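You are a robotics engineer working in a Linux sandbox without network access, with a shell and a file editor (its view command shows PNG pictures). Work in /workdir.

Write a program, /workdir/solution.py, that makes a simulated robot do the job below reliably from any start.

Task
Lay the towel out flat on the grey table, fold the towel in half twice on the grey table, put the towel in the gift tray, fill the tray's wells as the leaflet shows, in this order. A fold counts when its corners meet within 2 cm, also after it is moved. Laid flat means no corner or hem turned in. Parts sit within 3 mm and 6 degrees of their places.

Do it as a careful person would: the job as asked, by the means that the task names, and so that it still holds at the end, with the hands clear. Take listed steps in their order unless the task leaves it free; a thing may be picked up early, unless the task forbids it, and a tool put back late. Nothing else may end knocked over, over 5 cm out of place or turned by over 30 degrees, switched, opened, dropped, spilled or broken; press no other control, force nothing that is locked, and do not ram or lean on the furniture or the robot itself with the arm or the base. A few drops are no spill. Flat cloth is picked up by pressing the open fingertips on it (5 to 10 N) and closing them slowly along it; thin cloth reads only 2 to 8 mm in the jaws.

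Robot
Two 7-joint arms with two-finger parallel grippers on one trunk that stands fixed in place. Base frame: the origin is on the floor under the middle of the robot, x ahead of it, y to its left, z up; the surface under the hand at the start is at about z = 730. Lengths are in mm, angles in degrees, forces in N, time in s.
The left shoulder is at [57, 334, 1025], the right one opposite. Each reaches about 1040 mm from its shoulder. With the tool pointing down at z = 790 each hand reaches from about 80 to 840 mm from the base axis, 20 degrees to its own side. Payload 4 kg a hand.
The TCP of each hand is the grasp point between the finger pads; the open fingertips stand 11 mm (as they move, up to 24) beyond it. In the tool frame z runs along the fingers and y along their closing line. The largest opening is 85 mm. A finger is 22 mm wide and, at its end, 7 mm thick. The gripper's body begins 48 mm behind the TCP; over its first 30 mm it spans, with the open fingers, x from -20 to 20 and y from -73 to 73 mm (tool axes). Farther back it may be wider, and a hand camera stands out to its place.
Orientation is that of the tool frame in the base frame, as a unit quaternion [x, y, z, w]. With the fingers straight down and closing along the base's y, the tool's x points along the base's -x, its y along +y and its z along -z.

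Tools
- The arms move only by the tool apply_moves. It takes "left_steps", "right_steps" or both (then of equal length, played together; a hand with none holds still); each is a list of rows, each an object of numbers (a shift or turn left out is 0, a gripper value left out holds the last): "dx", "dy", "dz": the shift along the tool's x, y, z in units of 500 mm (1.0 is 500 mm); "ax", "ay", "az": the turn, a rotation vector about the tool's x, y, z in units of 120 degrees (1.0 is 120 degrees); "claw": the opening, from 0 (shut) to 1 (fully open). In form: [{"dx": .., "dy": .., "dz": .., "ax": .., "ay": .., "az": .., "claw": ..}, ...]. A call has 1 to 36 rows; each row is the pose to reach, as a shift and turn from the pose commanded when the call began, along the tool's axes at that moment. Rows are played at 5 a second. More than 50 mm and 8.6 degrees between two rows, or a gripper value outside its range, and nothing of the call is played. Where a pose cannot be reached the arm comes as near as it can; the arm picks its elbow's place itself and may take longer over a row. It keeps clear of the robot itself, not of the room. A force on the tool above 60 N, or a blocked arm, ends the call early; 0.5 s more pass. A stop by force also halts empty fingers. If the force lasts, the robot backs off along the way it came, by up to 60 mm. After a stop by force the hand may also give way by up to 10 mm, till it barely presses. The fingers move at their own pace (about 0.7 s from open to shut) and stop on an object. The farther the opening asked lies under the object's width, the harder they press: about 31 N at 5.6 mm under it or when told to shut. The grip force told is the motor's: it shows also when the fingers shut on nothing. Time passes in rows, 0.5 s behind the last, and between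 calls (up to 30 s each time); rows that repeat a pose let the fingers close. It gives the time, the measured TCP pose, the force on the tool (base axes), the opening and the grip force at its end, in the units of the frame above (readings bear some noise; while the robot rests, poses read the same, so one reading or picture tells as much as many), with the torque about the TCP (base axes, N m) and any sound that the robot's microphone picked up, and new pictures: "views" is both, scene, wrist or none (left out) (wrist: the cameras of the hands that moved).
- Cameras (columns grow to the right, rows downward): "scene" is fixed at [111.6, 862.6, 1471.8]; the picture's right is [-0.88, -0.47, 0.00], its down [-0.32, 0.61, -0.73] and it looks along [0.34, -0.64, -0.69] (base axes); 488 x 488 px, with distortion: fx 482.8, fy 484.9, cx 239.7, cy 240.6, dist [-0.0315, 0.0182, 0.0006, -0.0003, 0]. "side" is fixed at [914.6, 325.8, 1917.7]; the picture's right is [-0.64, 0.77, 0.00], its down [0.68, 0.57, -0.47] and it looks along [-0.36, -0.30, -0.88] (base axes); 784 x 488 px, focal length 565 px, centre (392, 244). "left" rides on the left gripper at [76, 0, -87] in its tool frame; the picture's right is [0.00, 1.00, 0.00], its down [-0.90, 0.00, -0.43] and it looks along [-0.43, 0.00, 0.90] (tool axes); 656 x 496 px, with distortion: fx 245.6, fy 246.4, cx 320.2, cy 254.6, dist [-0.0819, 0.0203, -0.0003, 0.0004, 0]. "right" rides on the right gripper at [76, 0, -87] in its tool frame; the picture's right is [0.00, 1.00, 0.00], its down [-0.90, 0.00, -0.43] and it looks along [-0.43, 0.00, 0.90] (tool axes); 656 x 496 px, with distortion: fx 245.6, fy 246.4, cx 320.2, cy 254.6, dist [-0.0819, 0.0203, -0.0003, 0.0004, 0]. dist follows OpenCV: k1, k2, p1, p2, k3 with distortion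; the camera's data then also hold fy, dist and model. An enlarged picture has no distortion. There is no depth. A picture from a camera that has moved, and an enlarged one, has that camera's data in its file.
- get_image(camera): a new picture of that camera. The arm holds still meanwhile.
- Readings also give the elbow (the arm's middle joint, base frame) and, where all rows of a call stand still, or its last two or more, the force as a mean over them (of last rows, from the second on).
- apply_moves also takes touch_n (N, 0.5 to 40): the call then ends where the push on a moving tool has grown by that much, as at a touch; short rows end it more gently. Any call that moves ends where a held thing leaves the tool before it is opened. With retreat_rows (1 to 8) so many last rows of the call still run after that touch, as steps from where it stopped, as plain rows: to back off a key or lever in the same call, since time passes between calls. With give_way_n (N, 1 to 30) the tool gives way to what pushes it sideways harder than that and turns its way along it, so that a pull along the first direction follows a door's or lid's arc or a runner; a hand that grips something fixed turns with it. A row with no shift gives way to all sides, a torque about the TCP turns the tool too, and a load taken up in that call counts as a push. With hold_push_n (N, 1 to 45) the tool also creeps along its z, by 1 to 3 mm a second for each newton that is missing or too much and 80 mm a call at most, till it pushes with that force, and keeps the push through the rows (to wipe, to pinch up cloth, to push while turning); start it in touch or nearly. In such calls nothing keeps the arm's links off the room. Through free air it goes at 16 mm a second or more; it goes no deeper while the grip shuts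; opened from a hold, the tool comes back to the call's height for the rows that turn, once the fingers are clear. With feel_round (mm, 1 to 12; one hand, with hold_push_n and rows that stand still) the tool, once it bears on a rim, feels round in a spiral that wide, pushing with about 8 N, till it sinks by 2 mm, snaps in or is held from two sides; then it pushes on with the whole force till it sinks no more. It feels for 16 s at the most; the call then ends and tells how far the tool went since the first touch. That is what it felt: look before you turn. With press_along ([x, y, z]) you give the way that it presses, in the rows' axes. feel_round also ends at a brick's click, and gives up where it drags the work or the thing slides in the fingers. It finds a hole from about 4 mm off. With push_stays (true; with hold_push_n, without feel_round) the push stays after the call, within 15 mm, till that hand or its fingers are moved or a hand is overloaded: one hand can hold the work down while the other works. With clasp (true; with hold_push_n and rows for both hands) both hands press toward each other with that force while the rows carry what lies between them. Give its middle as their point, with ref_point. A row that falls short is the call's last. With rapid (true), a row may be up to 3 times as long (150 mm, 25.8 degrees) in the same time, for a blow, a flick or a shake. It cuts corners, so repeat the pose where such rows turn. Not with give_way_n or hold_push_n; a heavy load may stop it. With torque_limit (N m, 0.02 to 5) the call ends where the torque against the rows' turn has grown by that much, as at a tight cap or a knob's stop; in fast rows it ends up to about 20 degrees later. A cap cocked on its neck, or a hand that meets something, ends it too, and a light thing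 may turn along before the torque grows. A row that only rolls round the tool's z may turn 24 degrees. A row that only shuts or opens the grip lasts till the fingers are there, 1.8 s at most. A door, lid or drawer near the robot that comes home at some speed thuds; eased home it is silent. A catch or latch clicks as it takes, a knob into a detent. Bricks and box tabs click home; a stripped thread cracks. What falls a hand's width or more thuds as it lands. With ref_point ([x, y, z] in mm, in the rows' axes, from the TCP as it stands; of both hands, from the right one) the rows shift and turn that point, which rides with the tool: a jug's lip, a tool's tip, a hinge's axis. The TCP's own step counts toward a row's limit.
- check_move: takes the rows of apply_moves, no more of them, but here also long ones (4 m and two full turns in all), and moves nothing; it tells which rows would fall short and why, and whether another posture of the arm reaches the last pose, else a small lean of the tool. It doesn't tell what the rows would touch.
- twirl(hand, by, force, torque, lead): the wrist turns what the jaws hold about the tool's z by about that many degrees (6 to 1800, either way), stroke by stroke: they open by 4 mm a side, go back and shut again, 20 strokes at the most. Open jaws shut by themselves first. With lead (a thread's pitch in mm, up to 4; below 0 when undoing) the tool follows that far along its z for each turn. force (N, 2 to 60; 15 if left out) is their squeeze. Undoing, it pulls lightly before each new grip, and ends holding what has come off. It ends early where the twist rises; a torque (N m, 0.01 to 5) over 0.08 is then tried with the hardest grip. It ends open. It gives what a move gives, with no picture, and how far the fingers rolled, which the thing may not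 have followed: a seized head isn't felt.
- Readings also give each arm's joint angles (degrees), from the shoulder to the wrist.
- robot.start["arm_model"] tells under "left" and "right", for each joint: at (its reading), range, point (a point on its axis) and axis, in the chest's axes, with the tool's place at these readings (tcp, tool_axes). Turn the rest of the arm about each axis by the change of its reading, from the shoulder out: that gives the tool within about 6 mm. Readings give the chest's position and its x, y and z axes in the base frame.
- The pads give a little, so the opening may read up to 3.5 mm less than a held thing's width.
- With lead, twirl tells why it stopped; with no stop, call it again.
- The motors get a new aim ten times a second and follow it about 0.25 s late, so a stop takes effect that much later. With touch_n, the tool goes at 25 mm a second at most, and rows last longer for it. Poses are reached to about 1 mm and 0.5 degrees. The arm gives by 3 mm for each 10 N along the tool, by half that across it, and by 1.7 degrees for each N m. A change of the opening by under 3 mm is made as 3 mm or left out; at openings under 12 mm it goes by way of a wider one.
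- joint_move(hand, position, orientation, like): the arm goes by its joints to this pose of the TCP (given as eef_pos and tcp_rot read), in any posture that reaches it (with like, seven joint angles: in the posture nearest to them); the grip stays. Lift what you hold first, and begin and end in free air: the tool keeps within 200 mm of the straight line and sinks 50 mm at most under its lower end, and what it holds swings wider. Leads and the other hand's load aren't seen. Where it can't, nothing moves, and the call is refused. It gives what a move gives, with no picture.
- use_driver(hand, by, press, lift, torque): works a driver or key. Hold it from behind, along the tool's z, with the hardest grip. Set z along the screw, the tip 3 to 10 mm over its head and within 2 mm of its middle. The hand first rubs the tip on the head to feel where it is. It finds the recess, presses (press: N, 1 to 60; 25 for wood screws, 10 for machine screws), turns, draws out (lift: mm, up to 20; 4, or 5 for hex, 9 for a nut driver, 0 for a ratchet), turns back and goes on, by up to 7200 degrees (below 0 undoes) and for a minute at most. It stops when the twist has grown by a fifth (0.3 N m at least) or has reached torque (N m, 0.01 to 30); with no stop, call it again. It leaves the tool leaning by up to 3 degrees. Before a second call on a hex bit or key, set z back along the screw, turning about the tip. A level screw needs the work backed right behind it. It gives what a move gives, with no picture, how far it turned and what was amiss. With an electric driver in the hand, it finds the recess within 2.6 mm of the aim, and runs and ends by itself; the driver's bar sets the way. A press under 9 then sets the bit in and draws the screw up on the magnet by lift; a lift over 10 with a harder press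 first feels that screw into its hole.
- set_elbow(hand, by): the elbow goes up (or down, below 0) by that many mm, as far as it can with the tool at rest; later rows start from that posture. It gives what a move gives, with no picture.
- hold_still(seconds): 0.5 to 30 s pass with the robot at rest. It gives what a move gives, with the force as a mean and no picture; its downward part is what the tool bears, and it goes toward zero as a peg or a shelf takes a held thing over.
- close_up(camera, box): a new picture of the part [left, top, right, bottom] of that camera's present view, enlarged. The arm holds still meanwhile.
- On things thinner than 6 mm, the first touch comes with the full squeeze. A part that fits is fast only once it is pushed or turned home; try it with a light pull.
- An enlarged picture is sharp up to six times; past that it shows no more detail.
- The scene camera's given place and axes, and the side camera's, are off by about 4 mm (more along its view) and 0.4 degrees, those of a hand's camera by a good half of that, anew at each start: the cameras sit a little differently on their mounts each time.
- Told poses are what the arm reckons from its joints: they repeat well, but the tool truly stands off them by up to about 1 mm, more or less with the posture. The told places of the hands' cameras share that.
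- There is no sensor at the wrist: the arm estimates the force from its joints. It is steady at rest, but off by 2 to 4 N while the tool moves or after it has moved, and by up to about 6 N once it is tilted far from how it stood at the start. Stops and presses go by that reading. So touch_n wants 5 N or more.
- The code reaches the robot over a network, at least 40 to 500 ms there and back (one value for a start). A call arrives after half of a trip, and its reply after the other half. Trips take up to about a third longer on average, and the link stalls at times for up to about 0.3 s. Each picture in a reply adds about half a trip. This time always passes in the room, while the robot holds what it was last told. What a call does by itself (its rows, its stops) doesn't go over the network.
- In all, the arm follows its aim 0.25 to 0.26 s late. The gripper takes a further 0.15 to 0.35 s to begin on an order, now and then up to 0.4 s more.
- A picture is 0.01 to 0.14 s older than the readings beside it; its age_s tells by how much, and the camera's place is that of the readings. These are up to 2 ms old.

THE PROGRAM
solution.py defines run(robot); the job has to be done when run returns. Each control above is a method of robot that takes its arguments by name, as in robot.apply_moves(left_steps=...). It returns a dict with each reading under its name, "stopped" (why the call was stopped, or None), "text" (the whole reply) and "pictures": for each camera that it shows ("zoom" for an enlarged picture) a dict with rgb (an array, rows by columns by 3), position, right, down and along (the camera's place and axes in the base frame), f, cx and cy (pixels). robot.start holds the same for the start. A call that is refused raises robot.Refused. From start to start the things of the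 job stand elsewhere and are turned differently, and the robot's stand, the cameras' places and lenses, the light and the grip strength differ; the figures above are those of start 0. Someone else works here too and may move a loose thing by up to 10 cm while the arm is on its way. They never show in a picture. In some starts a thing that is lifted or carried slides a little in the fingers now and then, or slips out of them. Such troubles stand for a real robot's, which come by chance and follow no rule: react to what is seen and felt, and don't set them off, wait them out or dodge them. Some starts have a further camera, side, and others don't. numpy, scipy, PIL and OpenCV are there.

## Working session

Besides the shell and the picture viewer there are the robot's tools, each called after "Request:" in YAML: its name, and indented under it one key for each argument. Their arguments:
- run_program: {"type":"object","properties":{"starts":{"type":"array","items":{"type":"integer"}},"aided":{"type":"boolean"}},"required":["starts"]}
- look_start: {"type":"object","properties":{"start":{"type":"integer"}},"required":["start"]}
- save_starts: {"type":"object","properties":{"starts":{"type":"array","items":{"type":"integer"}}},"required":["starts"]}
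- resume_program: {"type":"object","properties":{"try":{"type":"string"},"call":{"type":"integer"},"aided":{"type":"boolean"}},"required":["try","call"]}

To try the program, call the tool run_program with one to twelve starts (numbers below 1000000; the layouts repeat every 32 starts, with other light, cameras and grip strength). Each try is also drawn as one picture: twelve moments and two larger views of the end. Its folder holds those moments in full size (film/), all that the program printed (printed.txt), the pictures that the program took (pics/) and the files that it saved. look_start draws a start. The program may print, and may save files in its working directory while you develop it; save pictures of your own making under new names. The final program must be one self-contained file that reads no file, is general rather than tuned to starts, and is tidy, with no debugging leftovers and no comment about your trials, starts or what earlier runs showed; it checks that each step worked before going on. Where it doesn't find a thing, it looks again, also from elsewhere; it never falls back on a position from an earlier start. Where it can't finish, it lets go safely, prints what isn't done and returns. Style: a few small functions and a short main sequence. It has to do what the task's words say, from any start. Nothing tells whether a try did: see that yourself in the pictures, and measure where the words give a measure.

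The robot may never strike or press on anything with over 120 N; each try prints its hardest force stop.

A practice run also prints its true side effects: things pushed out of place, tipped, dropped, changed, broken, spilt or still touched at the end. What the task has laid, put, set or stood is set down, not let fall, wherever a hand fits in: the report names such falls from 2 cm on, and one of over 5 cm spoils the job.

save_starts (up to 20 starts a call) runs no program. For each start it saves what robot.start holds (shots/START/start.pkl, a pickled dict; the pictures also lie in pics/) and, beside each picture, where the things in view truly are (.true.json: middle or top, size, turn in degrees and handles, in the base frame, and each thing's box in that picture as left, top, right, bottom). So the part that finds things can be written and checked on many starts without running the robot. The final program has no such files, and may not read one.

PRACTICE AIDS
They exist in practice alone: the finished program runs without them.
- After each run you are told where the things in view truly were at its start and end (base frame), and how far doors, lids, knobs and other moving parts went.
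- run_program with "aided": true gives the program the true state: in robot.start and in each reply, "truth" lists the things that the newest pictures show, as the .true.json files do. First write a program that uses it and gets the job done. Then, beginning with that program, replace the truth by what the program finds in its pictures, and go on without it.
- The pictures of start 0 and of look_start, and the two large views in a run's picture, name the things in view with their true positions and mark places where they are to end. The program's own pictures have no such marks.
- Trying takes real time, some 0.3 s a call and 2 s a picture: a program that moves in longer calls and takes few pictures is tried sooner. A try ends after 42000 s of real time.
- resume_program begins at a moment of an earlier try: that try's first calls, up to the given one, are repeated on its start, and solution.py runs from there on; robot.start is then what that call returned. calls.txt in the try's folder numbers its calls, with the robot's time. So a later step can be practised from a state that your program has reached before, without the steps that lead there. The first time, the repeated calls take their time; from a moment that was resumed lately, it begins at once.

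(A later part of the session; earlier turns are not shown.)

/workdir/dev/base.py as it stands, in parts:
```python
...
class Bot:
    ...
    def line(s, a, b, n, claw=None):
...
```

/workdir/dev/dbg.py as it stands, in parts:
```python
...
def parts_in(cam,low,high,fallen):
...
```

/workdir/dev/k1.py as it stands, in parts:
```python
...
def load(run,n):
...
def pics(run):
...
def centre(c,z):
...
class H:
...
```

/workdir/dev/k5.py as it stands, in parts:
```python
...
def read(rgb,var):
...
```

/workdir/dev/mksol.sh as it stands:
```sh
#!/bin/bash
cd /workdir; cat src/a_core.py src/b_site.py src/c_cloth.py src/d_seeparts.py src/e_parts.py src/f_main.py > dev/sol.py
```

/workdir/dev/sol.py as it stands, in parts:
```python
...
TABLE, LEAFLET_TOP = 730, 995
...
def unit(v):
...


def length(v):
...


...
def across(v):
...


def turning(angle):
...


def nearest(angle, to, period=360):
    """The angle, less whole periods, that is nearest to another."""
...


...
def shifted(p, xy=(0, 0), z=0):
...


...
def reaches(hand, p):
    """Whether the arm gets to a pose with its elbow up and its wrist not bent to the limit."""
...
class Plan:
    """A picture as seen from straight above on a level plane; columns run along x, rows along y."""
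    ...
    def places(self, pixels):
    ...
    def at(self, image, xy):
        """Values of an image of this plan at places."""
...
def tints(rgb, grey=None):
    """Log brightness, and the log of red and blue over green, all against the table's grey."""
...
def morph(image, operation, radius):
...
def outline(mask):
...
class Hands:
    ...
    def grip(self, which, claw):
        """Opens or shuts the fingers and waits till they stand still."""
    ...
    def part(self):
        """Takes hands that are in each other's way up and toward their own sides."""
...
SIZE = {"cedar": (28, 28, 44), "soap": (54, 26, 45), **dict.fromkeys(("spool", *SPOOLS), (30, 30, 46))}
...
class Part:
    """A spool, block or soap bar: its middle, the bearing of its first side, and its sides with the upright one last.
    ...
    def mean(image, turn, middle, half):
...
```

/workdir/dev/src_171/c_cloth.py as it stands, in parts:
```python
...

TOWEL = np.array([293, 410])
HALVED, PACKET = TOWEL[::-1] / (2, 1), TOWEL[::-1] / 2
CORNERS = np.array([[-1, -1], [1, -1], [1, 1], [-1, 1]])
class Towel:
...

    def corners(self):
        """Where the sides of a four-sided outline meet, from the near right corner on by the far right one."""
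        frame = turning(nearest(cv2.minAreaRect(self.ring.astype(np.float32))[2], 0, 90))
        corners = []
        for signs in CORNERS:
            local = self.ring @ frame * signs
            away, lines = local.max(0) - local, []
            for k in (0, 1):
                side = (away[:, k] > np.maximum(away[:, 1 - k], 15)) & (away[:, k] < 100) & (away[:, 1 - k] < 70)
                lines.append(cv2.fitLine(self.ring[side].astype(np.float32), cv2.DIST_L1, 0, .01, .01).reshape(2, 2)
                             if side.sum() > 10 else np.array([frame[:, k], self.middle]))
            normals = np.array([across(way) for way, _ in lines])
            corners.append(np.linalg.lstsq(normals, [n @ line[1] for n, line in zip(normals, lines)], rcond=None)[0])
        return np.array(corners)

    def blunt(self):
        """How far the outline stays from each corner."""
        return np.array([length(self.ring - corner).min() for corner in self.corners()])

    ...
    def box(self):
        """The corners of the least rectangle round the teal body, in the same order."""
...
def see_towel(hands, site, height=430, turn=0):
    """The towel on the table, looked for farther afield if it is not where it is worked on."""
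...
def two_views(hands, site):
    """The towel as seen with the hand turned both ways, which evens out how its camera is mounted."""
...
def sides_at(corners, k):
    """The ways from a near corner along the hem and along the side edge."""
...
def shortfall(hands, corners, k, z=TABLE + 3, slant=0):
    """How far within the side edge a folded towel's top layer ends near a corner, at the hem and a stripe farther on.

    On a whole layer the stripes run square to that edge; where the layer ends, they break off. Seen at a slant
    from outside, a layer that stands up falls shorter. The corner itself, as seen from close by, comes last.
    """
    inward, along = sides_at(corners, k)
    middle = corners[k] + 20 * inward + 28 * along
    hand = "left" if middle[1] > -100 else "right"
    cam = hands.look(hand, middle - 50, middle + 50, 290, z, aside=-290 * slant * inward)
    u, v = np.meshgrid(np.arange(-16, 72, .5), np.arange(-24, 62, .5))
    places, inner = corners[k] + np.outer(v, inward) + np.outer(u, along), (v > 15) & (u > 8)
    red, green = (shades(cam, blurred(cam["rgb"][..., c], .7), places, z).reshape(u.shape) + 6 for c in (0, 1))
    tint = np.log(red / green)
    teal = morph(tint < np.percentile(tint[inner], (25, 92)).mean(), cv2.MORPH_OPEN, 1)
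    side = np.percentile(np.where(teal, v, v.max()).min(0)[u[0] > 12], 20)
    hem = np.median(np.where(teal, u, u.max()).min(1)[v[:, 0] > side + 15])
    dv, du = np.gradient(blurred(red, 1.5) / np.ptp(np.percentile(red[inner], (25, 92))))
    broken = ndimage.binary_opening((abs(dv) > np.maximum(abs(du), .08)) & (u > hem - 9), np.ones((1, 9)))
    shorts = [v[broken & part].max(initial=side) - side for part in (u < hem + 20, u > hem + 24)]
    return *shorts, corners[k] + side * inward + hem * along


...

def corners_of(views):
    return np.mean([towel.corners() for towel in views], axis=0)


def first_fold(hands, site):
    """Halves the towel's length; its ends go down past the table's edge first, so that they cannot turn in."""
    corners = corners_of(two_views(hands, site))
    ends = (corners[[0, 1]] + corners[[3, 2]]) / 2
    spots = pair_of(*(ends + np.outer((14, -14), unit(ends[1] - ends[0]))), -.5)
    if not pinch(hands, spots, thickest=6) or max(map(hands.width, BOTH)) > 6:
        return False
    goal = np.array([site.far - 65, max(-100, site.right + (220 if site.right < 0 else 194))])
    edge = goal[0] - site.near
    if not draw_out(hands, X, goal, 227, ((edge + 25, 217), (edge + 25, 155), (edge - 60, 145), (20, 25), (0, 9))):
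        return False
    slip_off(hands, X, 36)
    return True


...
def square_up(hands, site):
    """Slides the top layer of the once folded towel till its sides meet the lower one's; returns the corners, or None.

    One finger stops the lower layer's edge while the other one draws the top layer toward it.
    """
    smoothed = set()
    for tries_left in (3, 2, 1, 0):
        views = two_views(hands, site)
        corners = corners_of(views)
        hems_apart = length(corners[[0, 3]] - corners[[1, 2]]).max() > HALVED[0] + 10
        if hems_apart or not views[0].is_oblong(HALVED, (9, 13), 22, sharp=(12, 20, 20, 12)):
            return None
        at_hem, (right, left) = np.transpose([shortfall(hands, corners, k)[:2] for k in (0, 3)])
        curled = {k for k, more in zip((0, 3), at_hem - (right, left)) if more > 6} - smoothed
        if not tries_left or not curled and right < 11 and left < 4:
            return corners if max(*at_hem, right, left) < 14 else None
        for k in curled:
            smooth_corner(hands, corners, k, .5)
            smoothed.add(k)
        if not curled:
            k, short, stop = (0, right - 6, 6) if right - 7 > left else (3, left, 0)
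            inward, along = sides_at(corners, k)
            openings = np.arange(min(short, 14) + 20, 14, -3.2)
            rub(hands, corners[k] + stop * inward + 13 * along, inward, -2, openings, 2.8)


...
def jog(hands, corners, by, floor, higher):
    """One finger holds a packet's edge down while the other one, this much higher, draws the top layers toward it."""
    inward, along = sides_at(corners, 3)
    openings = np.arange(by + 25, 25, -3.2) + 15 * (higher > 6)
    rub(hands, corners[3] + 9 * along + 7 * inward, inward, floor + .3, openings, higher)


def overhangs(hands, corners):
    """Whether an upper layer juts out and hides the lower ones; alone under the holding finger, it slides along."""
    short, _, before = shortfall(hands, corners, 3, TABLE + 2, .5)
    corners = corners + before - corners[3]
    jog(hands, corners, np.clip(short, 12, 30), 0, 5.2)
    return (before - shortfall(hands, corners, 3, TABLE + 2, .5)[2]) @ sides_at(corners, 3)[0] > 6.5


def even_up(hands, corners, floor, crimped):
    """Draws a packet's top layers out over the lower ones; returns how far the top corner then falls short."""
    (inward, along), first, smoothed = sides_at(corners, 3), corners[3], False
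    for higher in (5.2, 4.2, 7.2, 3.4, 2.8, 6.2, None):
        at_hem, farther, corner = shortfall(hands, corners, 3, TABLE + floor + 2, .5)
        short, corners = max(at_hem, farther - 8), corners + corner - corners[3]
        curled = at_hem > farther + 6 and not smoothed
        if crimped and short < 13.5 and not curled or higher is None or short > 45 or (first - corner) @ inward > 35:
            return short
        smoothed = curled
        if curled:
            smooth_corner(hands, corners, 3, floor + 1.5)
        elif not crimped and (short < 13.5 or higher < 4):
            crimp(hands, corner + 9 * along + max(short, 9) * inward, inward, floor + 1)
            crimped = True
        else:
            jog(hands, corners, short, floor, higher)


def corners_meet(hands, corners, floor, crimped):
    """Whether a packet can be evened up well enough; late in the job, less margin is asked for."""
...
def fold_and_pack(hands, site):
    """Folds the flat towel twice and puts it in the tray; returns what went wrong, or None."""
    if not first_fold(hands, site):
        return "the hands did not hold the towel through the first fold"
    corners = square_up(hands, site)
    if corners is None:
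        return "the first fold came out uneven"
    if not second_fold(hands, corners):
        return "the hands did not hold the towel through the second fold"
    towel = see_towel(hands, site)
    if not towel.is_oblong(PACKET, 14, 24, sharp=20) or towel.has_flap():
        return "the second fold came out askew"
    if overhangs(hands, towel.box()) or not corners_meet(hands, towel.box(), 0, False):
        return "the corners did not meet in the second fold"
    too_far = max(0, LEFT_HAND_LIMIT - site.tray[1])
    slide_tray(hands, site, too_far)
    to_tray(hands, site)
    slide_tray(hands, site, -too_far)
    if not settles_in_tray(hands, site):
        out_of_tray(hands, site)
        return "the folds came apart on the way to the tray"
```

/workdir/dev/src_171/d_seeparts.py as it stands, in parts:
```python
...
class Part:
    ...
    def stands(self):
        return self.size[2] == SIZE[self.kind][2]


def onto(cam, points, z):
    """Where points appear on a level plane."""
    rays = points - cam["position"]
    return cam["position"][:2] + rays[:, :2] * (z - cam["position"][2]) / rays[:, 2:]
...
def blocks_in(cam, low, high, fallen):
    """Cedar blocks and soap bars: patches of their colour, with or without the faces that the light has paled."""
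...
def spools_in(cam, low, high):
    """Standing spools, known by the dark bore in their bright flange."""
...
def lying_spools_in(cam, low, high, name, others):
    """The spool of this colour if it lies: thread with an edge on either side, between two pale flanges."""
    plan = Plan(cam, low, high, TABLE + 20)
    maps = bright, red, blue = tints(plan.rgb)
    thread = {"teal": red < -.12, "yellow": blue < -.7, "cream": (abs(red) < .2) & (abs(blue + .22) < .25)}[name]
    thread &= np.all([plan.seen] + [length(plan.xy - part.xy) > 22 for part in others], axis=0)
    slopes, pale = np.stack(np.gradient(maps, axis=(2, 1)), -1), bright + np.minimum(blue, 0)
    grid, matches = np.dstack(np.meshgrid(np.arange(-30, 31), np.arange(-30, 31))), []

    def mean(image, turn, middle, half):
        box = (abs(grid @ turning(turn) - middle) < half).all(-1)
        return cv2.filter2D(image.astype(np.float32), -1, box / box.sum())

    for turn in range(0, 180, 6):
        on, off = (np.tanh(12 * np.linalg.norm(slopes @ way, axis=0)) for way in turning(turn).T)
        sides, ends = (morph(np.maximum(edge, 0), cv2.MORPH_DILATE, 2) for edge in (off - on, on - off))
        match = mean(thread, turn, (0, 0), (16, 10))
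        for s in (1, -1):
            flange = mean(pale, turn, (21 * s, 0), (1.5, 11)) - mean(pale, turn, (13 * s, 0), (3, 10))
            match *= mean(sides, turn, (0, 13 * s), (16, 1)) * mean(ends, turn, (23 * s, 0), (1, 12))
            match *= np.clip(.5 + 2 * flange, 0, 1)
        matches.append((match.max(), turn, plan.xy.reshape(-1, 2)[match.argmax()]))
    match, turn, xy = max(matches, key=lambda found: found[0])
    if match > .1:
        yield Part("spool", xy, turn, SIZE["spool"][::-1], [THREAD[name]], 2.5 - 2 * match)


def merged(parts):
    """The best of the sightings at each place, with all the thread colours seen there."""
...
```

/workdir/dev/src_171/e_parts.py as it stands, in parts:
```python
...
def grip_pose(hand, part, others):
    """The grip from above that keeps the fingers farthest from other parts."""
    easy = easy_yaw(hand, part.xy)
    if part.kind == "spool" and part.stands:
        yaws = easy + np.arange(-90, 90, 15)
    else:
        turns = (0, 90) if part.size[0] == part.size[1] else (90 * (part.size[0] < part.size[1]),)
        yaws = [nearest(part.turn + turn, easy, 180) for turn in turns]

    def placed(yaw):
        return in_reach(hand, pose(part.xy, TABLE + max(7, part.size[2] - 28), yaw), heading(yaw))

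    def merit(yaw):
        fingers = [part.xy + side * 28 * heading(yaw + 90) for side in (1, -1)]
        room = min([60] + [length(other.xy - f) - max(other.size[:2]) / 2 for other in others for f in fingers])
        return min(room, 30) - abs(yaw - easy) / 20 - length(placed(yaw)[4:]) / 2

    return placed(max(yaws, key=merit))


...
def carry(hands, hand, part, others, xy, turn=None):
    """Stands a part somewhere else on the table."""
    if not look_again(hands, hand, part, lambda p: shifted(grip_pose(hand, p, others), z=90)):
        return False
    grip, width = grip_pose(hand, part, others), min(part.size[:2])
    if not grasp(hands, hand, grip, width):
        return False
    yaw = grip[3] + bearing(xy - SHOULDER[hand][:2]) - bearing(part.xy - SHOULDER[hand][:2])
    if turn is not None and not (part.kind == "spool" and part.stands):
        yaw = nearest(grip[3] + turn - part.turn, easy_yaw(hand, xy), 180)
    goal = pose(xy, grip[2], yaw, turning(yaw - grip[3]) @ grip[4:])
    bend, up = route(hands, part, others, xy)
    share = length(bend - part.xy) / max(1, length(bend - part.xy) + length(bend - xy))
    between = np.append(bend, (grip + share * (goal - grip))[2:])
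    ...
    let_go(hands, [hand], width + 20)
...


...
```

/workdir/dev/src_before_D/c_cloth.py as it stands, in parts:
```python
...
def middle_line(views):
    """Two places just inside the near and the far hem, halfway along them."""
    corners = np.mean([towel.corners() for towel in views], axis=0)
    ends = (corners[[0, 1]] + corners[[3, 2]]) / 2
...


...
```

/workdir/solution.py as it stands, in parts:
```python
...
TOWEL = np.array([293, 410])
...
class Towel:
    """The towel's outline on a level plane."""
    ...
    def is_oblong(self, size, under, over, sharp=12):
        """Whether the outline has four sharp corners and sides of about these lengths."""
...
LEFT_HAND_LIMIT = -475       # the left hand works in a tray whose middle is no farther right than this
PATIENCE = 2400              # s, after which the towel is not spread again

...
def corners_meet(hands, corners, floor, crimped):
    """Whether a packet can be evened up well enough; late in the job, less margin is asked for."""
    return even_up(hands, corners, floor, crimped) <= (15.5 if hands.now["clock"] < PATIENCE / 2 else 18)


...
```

```bash
cd /workdir && python3 - <<'E'
import re
p='src/c_cloth.py'; s=open(p).read()
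def rep(a,b):
    global s
    assert s.count(a)==1,a
    s=s.replace(a,b)
a=s.index('    def corners(self):'); b=s.index('    def blunt(self):')
s=s[:a]+'''    def corners(self, ring=None):
        """Where the sides of a four-sided outline meet, from the near right corner on by the far right one."""
        ring = (self.ring if ring is None else ring).astype(np.float32)
        frame = turning(nearest(cv2.minAreaRect(ring)[2], 0, 90))
        corners = []
        for signs in CORNERS:
            local = ring @ frame * signs
            away, lines = local.max(0) - local, []
            for k in (0, 1):
                side = (away[:, k] > np.maximum(away[:, 1 - k], 15)) & (away[:, k] < 100) & (away[:, 1 - k] < 70)
                lines.append(cv2.fitLine(ring[side], cv2.DIST_L1, 0, .01, .01).reshape(2, 2)
                             if side.sum() > 10 else np.array([frame[:, k], self.middle]))
            normals = np.array([across(way) for way, _ in lines])
            corners.append(np.linalg.lstsq(normals, [n @ line[1] for n, line in zip(normals, lines)], rcond=None)[0])
        return np.array(corners)

    def halving_line(self):
        """The ends of the line that halves the flat towel's length, found from the teal body.

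        One hem is pale and hardly shows on a bright table, so it only tells to which side the line is shifted.
        """
        right, left = self.corners(self.plan.places(outline(self.body)))[np.array([[0, 1], [3, 2]])]
        way = unit((left - right).sum(0))
        paler = sum(side * sign * self.plan.at(self.plan.rgb[..., 0], np.linspace(*hem, 40) + side * out * way).mean()
                    for hem, side in ((left, 1), (right, -1)) for out, sign in ((6, 1), (19, -1)))
        return (right + left + np.sign(paler) * STRIPE * way) / 2

'''+s[b:]
rep('TOWEL = np.array([293, 410])\n','TOWEL, STRIPE = np.array([293, 410]), 11.3\n')
rep('''    broken = ndimage.binary_opening((abs(dv) > np.maximum(abs(du), .08)) & (u > hem - 9), np.ones((1, 9)))
    shorts = [v[broken & part].max(initial=side) - side for part in (u < hem + 20, u > hem + 24)]
''','''    plain, faint = ((abs(dv) > np.maximum(k * abs(du), least)) & (u > hem - 9) for k, least in ((1, .08), (.7, .035)))
    broken = ndimage.binary_propagation(ndimage.binary_opening(plain, np.ones((1, 9))), np.ones((3, 3)), faint)
    shorts = [v[broken & part].max(initial=side) - side - 1 for part in (u < hem + 20, u > hem + 24)]
'''.replace('k * abs(du)','n * abs(du)').replace('for k, least','for n, least'))
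rep('''    corners = corners_of(two_views(hands, site))
    ends = (corners[[0, 1]] + corners[[3, 2]]) / 2
''','''    ends = np.mean([towel.halving_line() for towel in two_views(hands, site)], axis=0)
''')
rep('''def corners_of(views):
    return np.mean([towel.corners() for towel in views], axis=0)


''','')
rep('corners = corners_of(views)','corners = np.mean([towel.corners() for towel in views], axis=0)')
rep('inward, floor + .3, openings','inward, floor - 1.2, openings')
a=s.index('def overhangs('); b=s.index('def even_up(')
s=s[:a]+'''def overhangs(hands, site, towel):
    """Whether an upper layer juts out and hides the lower ones: jogged, it slides on and leaves the crease behind."""
    short, _, before = shortfall(hands, towel.box(), 3, TABLE + 2, .5)
    corners, inward = towel.box() + before - towel.box()[3], sides_at(towel.box(), 3)[0]
    jog(hands, corners, np.clip(short, 12, 30), 0, 5.2)
    slid = (before - shortfall(hands, corners, 3, TABLE + 2, .5)[2]) @ inward
    return slid > 6.5 and (towel.corners() - see_towel(hands, site).corners())[0] @ inward < slid - 1


'''+s[b:]
rep('''        if crimped and short < 13.5 and not curled or higher is None or short > 45 or (first - corner) @ inward > 35:
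            return short
''','''        slid = (first - corner) @ inward
        if crimped and short < 13.5 and not curled or higher is None or short > 45 or slid > 26:
            return slid if slid > 26 else short
''')
rep('''    """Draws a packet's top layers out over the lower ones; returns how far the top corner then falls short."""''',
'''    """Draws a packet's top layers out over the lower ones; returns how far the top corner then falls short.

    An edge that has slid far has left hidden layers short by about as much.
    """''')
rep("    if overhangs(hands, towel.box()) or not corners_meet(hands, towel.box(), 0, False):","    if overhangs(hands, site, towel) or not corners_meet(hands, see_towel(hands, site).box(), 0, False):")
open(p,'w').write(s)
p='src/e_parts.py'; s=open(p).read()
rep('''        return min(room, 30) - abs(yaw - easy) / 20 - length(placed(yaw)[4:]) / 2
''','''        return reaches(hand, placed(yaw)), min(room, 30) - abs(yaw - easy) / 20 - length(placed(yaw)[4:]) / 2
''')
open(p,'w').write(s)
E
dev/mksol.sh; grep -n "corners_of\|overhangs" dev/dbg.py; cat > dev/k7.py <<'E'
from k1 import *
for xy in ((823,243),(860,230),(900,400),(880,560),(816,382)):
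  for P in (Part('spool',np.array(xy,float),0,SIZE['spool']),*[Part(k,np.array(xy,float),t,SIZE[k]) for k,t in (('cedar',45),('soap',0),('soap',45),('soap',70),('soap',90))]):
    g=grip_pose('left',P,[]); print(xy,P.kind,P.turn,g[3:].round(),[int(reaches('left',shifted(g,z=z))) for z in(0,55,90)],end=' | ')
  print()
for n in (525,540,555,530,519):
    c=load('171_245',n); m=np.array([360,-127.]); pl=Plan(c,m-150,m+150,750); t=tints(pl.rgb)
    print(n,[(p.kind,p.xy.round(),round(p.doubt,2)) for p in parts_in(c,m-150,m+150,['cream'])])
    if n==525:
        print(t[:,120:181:3,150].round(2)); print(t[:,150,126:175:3].round(2))
        cv2.imwrite('dev/m.jpg',cv2.resize(pl.rgb[110:190,110:190,::-1],None,fx=5,fy=5))
E
python3 dev/k7.py; grep -l lying_spools dev/*.py
```

```text
(823, 243) spool 0 [173.  10.  -1.] [1, 1, 0] | (823, 243) cedar 45 [135.   8.  -8.] [1, 0, 0] | (823, 243) soap 0 [180.  10.  -0.] [1, 1, 0] | (823, 243) soap 45 [225.  11.  11.] [1, 0, 0] | (823, 243) soap 70 [250.   0.   0.] [0, 0, 0] | (823, 243) soap 90 [90.  0.  0.] [0, 0, 0] | 
(860, 230) spool 0 [173.  16.  -2.] [1, 0, 0] | (860, 230) cedar 45 [135.  16. -16.] [1, 1, 0] | (860, 230) soap 0 [180.  16.  -0.] [1, 0, 0] | (860, 230) soap 45 [225.  21.  21.] [1, 0, 0] | (860, 230) soap 70 [250.   0.   0.] [0, 0, 0] | (860, 230) soap 90 [90.  0.  0.] [0, 0, 0] | 
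(900, 400) spool 0 [184.  22.   2.] [1, 0, 0] | (900, 400) cedar 45 [225.  23.  23.] [1, 0, 0] | (900, 400) soap 0 [180.  22.  -0.] [1, 0, 0] | (900, 400) soap 45 [225.  23.  23.] [1, 0, 0] | (900, 400) soap 70 [250.   0.   0.] [0, 0, 0] | (900, 400) soap 90 [270.   0.   0.] [0, 0, 0] | 
(880, 560) spool 0 [195.  23.   6.] [1, 0, 0] | (880, 560) cedar 45 [225.  20.  20.] [1, 0, 0] | (880, 560) soap 0 [180.  26.  -0.] [1, 1, 1] | (880, 560) soap 45 [225.  20.  20.] [1, 0, 0] | (880, 560) soap 70 [250.   0.   0.] [0, 0, 0] | (880, 560) soap 90 [270.   0.   0.] [0, 0, 0] | 
(816, 382) spool 0 [184.   8.   1.] [1, 0, 0] | (816, 382) cedar 45 [225.   7.   7.] [1, 0, 0] | (816, 382) soap 0 [180.   8.  -0.] [1, 0, 0] | (816, 382) soap 45 [225.   7.   7.] [1, 0, 0] | (816, 382) soap 70 [250.   8.  21.] [1, 0, 0] | (816, 382) soap 90 [270.   0.   0.] [0, 0, 0] | 
525 []
[[-0.33 -0.47  0.11  0.53  0.1   0.3   0.46  0.48  0.44  0.57  0.55  0.58
   0.58  0.6   0.59  0.55  0.36  0.53  0.53  0.34 -0.16]
 [ 0.04  0.07  0.03 -0.07  0.08  0.05  0.   -0.02 -0.02 -0.09 -0.09 -0.1
  -0.1  -0.12 -0.11 -0.08  0.   -0.09 -0.06  0.03  0.05]
 [-0.05 -0.04 -0.22 -0.2  -0.24 -0.17 -0.15 -0.14 -0.15 -0.13 -0.12 -0.12
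  -0.09 -0.06 -0.07 -0.1  -0.18 -0.2  -0.22 -0.21 -0.06]]
[[-0.37 -0.43 -0.52 -0.64  0.02  0.2   0.36  0.42  0.55  0.56  0.59  0.6
   0.59  0.06 -0.37 -0.32 -0.29]
 [ 0.01  0.01  0.02  0.04  0.04  0.03  0.03  0.01 -0.09 -0.09 -0.11 -0.12
  -0.12 -0.    0.05  0.05  0.04]
 [ 0.    0.   -0.   -0.05 -0.13 -0.14 -0.14 -0.15 -0.12 -0.12 -0.08 -0.03
  -0.04 -0.1  -0.05 -0.04 -0.04]]
540 []
555 []
530 []
519 [('cedar', array([ 365., -136.]), np.float64(2.2))]
dev/clean_143.py
dev/clean_146.py
dev/clean_171.py
dev/sol.py
```

```bash
cd /workdir && python3 - <<'E'
p='src/e_parts.py'; s=open(p).read()
def rep(a,b):
    global s
    assert s.count(a)==1,a
    s=s.replace(a,b)
rep('''        turns = (0, 90) if part.size[0] == part.size[1] else (90 * (part.size[0] < part.size[1]),)
        yaws = [nearest(part.turn + turn, easy, 180) for turn in turns]
''','''        yaws = [nearest(part.turn + turn, easy, 180) for turn in (0, 90)]
''')
rep('''        return reaches(hand, placed(yaw)), min(room, 30) - abs(yaw - easy) / 20 - length(placed(yaw)[4:]) / 2
''','''        ease = min(room, 30) - abs(yaw - easy) / 20 - length(placed(yaw)[4:]) / 2
        return reaches(hand, placed(yaw)), -part.width(yaw), ease
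''')
rep('''    grip, width = grip_pose(hand, part, others), min(part.size[:2])
''','''    grip = grip_pose(hand, part, others)
    width = part.width(grip[3])
''')
rep('"""The grip from above that keeps the fingers farthest from other parts."""','"""The grip within reach, across a narrow side, that keeps the fingers farthest from other parts."""')
open(p,'w').write(s)
p='src/d_seeparts.py'; s=open(p).read()
rep('''        return self.size[2] == SIZE[self.kind][2]
''','''        return self.size[2] == SIZE[self.kind][2]

    def width(self, yaw):
        """How wide it is between the fingers of a hand with this yaw."""
        return self.size[int(abs(nearest(yaw - self.turn, 0, 180)) < 45)]
''')
open(p,'w').write(s)
E
dev/mksol.sh; cat > dev/k8.py <<'E'
from k1 import *
def ly(cam, low, high, name, others):
    plan = Plan(cam, low, high, TABLE + 20)
    maps = bright, red, blue = tints(plan.rgb)
    thread = {"teal": red < -.12, "yellow": blue < -.7, "cream": (abs(red) < .2) & (abs(blue + .22) < .25)}[name]
    thread &= np.all([plan.seen] + [length(plan.xy - part.xy) > 22 for part in others], axis=0)
    slopes, pale = np.stack(np.gradient(maps, axis=(2, 1)), -1), bright + np.minimum(blue, 0)
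    grid, matches = np.dstack(np.meshgrid(np.arange(-30, 31), np.arange(-30, 31))), []
    def mean(image, turn, middle, half):
        box = (abs(grid @ turning(turn) - middle) < half).all(-1)
        return cv2.filter2D(image.astype(np.float32), -1, box / box.sum())
    for turn in range(0, 180, 6):
        on, off = (np.tanh(12 * np.linalg.norm(slopes @ way, axis=0)) for way in turning(turn).T)
        sides, ends = (morph(np.maximum(edge, 0), cv2.MORPH_DILATE, 2) for edge in (off - on, on - off))
        F=[mean(thread, turn, (0, 0), (16, 10))]
        for s in (1, -1):
            flange = mean(pale, turn, (21 * s, 0), (1.5, 11)) - mean(pale, turn, (13 * s, 0), (3, 10))
            F+=[mean(sides, turn, (0, 13 * s), (16, 1)) , mean(ends, turn, (23 * s, 0), (1, 12)), np.clip(.5 + 2 * flange, 0, 1)]
        match=np.prod(F,0); i=match.argmax()
        matches.append((round(float(match.max()),3), turn, plan.xy.reshape(-1, 2)[i].round(),np.array(F).reshape(7,-1)[:,i].round(2)))
    return max(matches, key=lambda found: found[0])
for n in (521,523,525,527,530,532,540,555):
    c=load('171_245',n); m=centre(c,730)-(20,0); lo,hi=m-(185,200),m+(185,230)
    o=merged([*spools_in(c,lo,hi),*blocks_in(c,lo,hi,['cream'])])
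    print(n,[(p.kind,p.xy.round(),round(p.doubt,1)) for p in o],ly(c,lo,hi,'cream',o),ly(c,lo,hi,'cream',[]))
E
python3 dev/k8.py | sed 's/array//g; s/np.float..//g'; grep -l "spool middle \[[^]]*, 745.0\]" runs/*/*.txt 2>/dev/null | head -3; grep -l "fallen\|lying" dev/*.py | tr '\n' ' '
```

```text
521 [('soap', ([436., 425.]), (0.4))] (0.049, 90, ([401., 482.]), ([1.  , 0.59, 0.26, 0.53, 0.68, 0.88, 1.  ], dtype=float32)) (0.049, 90, ([401., 482.]), ([1.  , 0.59, 0.26, 0.53, 0.68, 0.88, 1.  ], dtype=float32))
523 [('cedar', ([638., 239.]), (0.3)), ('cedar', ([698., 299.]), (0.4))] (0.046, 0, ([720., 475.]), ([1.  , 0.25, 0.64, 1.  , 0.79, 0.56, 0.66], dtype=float32)) (0.046, 0, ([720., 475.]), ([1.  , 0.25, 0.64, 1.  , 0.79, 0.56, 0.66], dtype=float32))
525 [] (0.044, 90, ([ 361., -126.]), ([0.99, 0.87, 0.67, 0.28, 0.87, 0.66, 0.47], dtype=float32)) (0.044, 90, ([ 361., -126.]), ([0.99, 0.87, 0.67, 0.28, 0.87, 0.66, 0.47], dtype=float32))
527 [] (0.038, 0, ([ 725., -226.]), ([1.  , 0.28, 0.94, 0.88, 0.24, 0.78, 0.88], dtype=float32)) (0.038, 0, ([ 725., -226.]), ([1.  , 0.28, 0.94, 0.88, 0.24, 0.78, 0.88], dtype=float32))
530 [] (0.01, 54, ([178., -13.]), ([0.96, 0.37, 0.28, 1.  , 0.4 , 0.25, 1.  ], dtype=float32)) (0.01, 54, ([178., -13.]), ([0.96, 0.37, 0.28, 1.  , 0.4 , 0.25, 1.  ], dtype=float32))
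532 [('cedar', ([698., 300.]), (0.5)), ('cedar', ([638., 240.]), (0.5))] (0.007, 6, ([693., 285.]), ([0.27, 0.58, 0.42, 1.  , 0.39, 0.26, 0.96], dtype=float32)) (0.009, 0, ([693., 285.]), ([0.36, 0.59, 0.43, 1.  , 0.37, 0.25, 1.  ], dtype=float32))
540 [] (0.05, 90, ([ 360., -126.]), ([1.  , 0.9 , 0.75, 0.32, 0.84, 0.68, 0.41], dtype=float32)) (0.05, 90, ([ 360., -126.]), ([1.  , 0.9 , 0.75, 0.32, 0.84, 0.68, 0.41], dtype=float32))
555 [] (0.052, 90, ([ 360., -126.]), ([1.  , 0.88, 0.75, 0.29, 0.86, 0.66, 0.49], dtype=float32)) (0.052, 90, ([ 360., -126.]), ([1.  , 0.88, 0.75, 0.29, 0.86, 0.66, 0.49], dtype=float32))
dev/clean_143.py dev/clean_146.py dev/clean_171.py dev/dbg.py dev/sk3.py dev/sol.py 
```

```bash
cd /workdir && cat > dev/k9.py <<'E'
from k1 import *
import os
def ly(cam, low, high, name, others):
    plan = Plan(cam, low, high, TABLE + 20)
    maps = bright, red, blue = tints(plan.rgb)
    thread = {"teal": red < -.12, "yellow": blue < -.7, "cream": (abs(red) < .2) & (abs(blue + .22) < .25)}[name]
    thread &= np.all([plan.seen] + [length(plan.xy - part.xy) > 22 for part in others], axis=0)
    slopes, pale = np.stack(np.gradient(maps, axis=(2, 1)), -1), bright + np.minimum(blue, 0)
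    grid, matches = np.dstack(np.meshgrid(np.arange(-34, 35), np.arange(-34, 35))), [[],[]]
    def mean(image, turn, middle, half):
        box = (abs(grid @ turning(turn) - middle) < half).all(-1)
        return cv2.filter2D(image.astype(np.float32), -1, box / box.sum())
    warm=bright-2*blue
    for turn in range(0, 180, 6):
        on, off = (np.tanh(12 * np.linalg.norm(slopes @ way, axis=0)) for way in turning(turn).T)
        sides, ends = (morph(np.maximum(edge, 0), cv2.MORPH_DILATE, 2) for edge in (off - on, on - off))
        a=mean(thread, turn, (0, 0), (16, 10)); b=a.copy()
        for s in (1, -1):
            flange = mean(pale, turn, (21 * s, 0), (1.5, 11)) - mean(pale, turn, (13 * s, 0), (3, 10))
            out = mean(warm, turn, (21 * s, 0), (1.5, 11)) - mean(warm, turn, (30 * s, 0), (1.5, 11))
            e=mean(sides, turn, (0, 13 * s), (16, 1)) * mean(ends, turn, (23 * s, 0), (1, 12))
            a*=e*np.clip(.5 + 2 * flange, 0, 1); b*=e*np.clip(np.maximum(.5 + 2 * flange,2*out), 0, 1)
        for L,match in zip(matches,(a,b)): L.append((round(float(match.max()),2), turn, plan.xy.reshape(-1, 2)[match.argmax()].round().astype(int).tolist()))
    return [max(L) for L in matches]
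def go(tag,c,name='cream'):
    m=centre(c,730)-(20,0); lo,hi=m-(185,200),m+(185,230)
    o=merged([*spools_in(c,lo,hi),*blocks_in(c,lo,hi,[name])]); print(tag,ly(c,lo,hi,name,o),flush=True)
if sys.argv[1]=='a':
  for n in (521,523,525,527,540): go(n,load('171_245',n))
  seen=set()
  for f in sorted(glob.glob('runs/*/*.pkl')):
    if any(w in f for w in('towel','short')): continue
    try: D=pickle.load(open(f,'rb')); T=[t for t in D['truth'] if 'spool' in t['name'] and t['middle'][2]<748]
    except Exception: continue
    if T and 'cam' in D and (f[:12],T[0]['name']) not in seen and length(centre(D['cam'],730)-T[0]['middle'][:2])<170 and len(seen)<12:
        seen.add((f[:12],T[0]['name'])); go((f[5:],T[0]['name'][:5],T[0]['middle']),D['cam'],T[0]['name'].split()[0])
else:
  for s in range(242,252):
    run='171_%d'%s
    for n in pics(run)[:2]: go((s,n),load(run,n))
E
(timeout 100 python3 dev/k9.py a > /tmp/a.txt &  timeout 100 python3 dev/k9.py b > /tmp/b.txt; wait); cat /tmp/a.txt /tmp/b.txt
```

```text
521 [(0.05, 90, [401, 482]), (0.05, 90, [401, 482])]
523 [(0.05, 0, [720, 475]), (0.05, 0, [720, 475])]
525 [(0.04, 90, [361, -126]), (0.54, 90, [361, -124])]
527 [(0.04, 0, [725, -226]), (0.04, 174, [724, -229])]
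540 [(0.05, 90, [360, -126]), (0.51, 90, [360, -123])]
(242, 8) [(0.07, 96, [405, 379]), (0.1, 174, [346, -27])]
(242, 10) [(0.07, 0, [727, 371]), (0.07, 0, [727, 371])]
(243, 7) [(0.05, 96, [603, 577]), (0.05, 96, [603, 577])]
(243, 10) [(0.04, 90, [761, 577]), (0.04, 90, [761, 577])]
(244, 8) [(0.03, 96, [454, 530]), (0.04, 174, [433, 177])]
(244, 10) [(0.05, 0, [771, 523]), (0.05, 0, [771, 523])]
(245, 7) [(0.06, 90, [399, 481]), (0.06, 90, [399, 481])]
(245, 12) [(0.07, 0, [719, 472]), (0.07, 0, [719, 472])]
(246, 7) [(0.04, 96, [464, 583]), (0.04, 96, [464, 583])]
(246, 10) [(0.05, 0, [820, 573]), (0.05, 0, [820, 573])]
(247, 8) [(0.08, 0, [228, 238]), (0.08, 0, [228, 238])]
(247, 10) [(0.05, 96, [638, 331]), (0.05, 96, [638, 331])]
(248, 7) [(0.11, 0, [278, 87]), (0.11, 0, [278, 87])]
(248, 10) [(0.05, 0, [815, 468]), (0.05, 0, [815, 468])]
(249, 7) [(0.04, 108, [469, 82]), (0.09, 108, [470, 76])]
(249, 10) [(0.06, 0, [816, 473]), (0.06, 0, [816, 473])]
(250, 7) [(0.04, 90, [231, 191]), (0.04, 90, [231, 191])]
(250, 10) [(0.03, 90, [775, 533]), (0.04, 90, [767, 113])]
(251, 7) [(0.09, 90, [279, 122]), (0.09, 90, [279, 122])]
(251, 10) [(0.04, 0, [815, 474]), (0.04, 0, [815, 474])]
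```

```bash
cd /workdir && python3 - <<'E'
p='src/d_seeparts.py'; s=open(p).read()
def rep(a,b):
    global s
    assert s.count(a)==1,a
    s=s.replace(a,b)
rep('''    slopes, pale = np.stack(np.gradient(maps, axis=(2, 1)), -1), bright + np.minimum(blue, 0)
    grid, matches = np.dstack(np.meshgrid(np.arange(-30, 31), np.arange(-30, 31))), []
''','''    slopes, pale, warm = np.stack(np.gradient(maps, axis=(2, 1)), -1), bright + np.minimum(blue, 0), bright - 2 * blue
    grid, matches = np.dstack(np.meshgrid(np.arange(-34, 35), np.arange(-34, 35))), []
''')
rep('''            flange = mean(pale, turn, (21 * s, 0), (1.5, 11)) - mean(pale, turn, (13 * s, 0), (3, 10))
''','''            over_thread = mean(pale, turn, (21 * s, 0), (1.5, 11)) - mean(pale, turn, (13 * s, 0), (3, 10))
            over_table = mean(warm, turn, (21 * s, 0), (1.5, 11)) - mean(warm, turn, (30 * s, 0), (1.5, 11))
''')
rep('np.clip(.5 + 2 * flange, 0, 1)','np.clip(2 * np.maximum(over_thread + .25, over_table), 0, 1)')
rep('if match > .1:','if match > .12:')
open(p,'w').write(s)
E
dev/build.sh src/f_main.py nodebug; python3 dev/names.py; awk 'length>120' solution.py; dev/mksol.sh; cat > dev/k10.py <<'E'
from k1 import *
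for n in (184,186,225,227):
    t=Towel(load('171_243',n),(380,-160),(760,420)); print(t.halving_line().round(1).tolist(), t.corners().dtype, t.is_oblong(TOWEL,12,20))
for xy in ((823,243),(500,300)):
  for P in (Part('spool',np.array(xy,float),0,SIZE['spool']),Part('spool',np.array(xy,float),20,SIZE['spool'][::-1]),*[Part(k,np.array(xy,float),t,SIZE[k]) for k,t in (('cedar',45),('soap',0),('soap',45),('soap',70),('soap',90))]):
    g=grip_pose('left',P,[]); print(P.kind,P.turn,g[3:].round(),P.width(g[3]),end=' | ')
  print()
D=pickle.load(open('dev/k1_171.pkl','rb'))[-1]; print(shortfall(H(D['cam']),D['q'],D['k'],D['z']))
E
python3 dev/k10.py; for s in 225 228 229 230; do grep -m1 drawn runs/169_start$s/log.txt; done; dev/mkt.sh; sed -i 's/^PATIENCE = 2400 /PATIENCE = 400 /; s/< PATIENCE \/ 2 else/< 1200 else/' solution.py
```

```text
undefined set()
unused [] []
[[416.5, 139.3], [709.5, 141.8]] float32 True
[[418.8, 139.6], [713.0, 142.1]] float32 True
[[418.2, 129.4], [709.8, 130.6]] float32 True
[[421.5, 129.2], [713.9, 131.4]] float32 True
spool 0 [173.  10.  -1.] 30 | spool 20 [200.   9.   3.] 30 | cedar 45 [135.   8.  -8.] 28 | soap 0 [180.  10.  -0.] 26 | soap 45 [225.  11.  11.] 26 | soap 70 [160.   9.  -3.] 54 | soap 90 [180.  10.  -0.] 54 | 
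spool 0 [176.   0.   0.] 30 | spool 20 [200.   0.   0.] 30 | cedar 45 [135.   0.   0.] 28 | soap 0 [180.   0.   0.] 26 | soap 45 [225.   0.   0.] 26 | soap 70 [250.   0.   0.] 26 | soap 90 [90.  0.  0.] 26 | 
(np.float64(25.0), np.float64(10.5), array([ 359.88726807, -285.50747681]))
  296   drawn True 2.2 2.2
  429   drawn True 2.3 2.9
  363   drawn True 2.5 2.5
  238   drawn True 2.9 2.4
```

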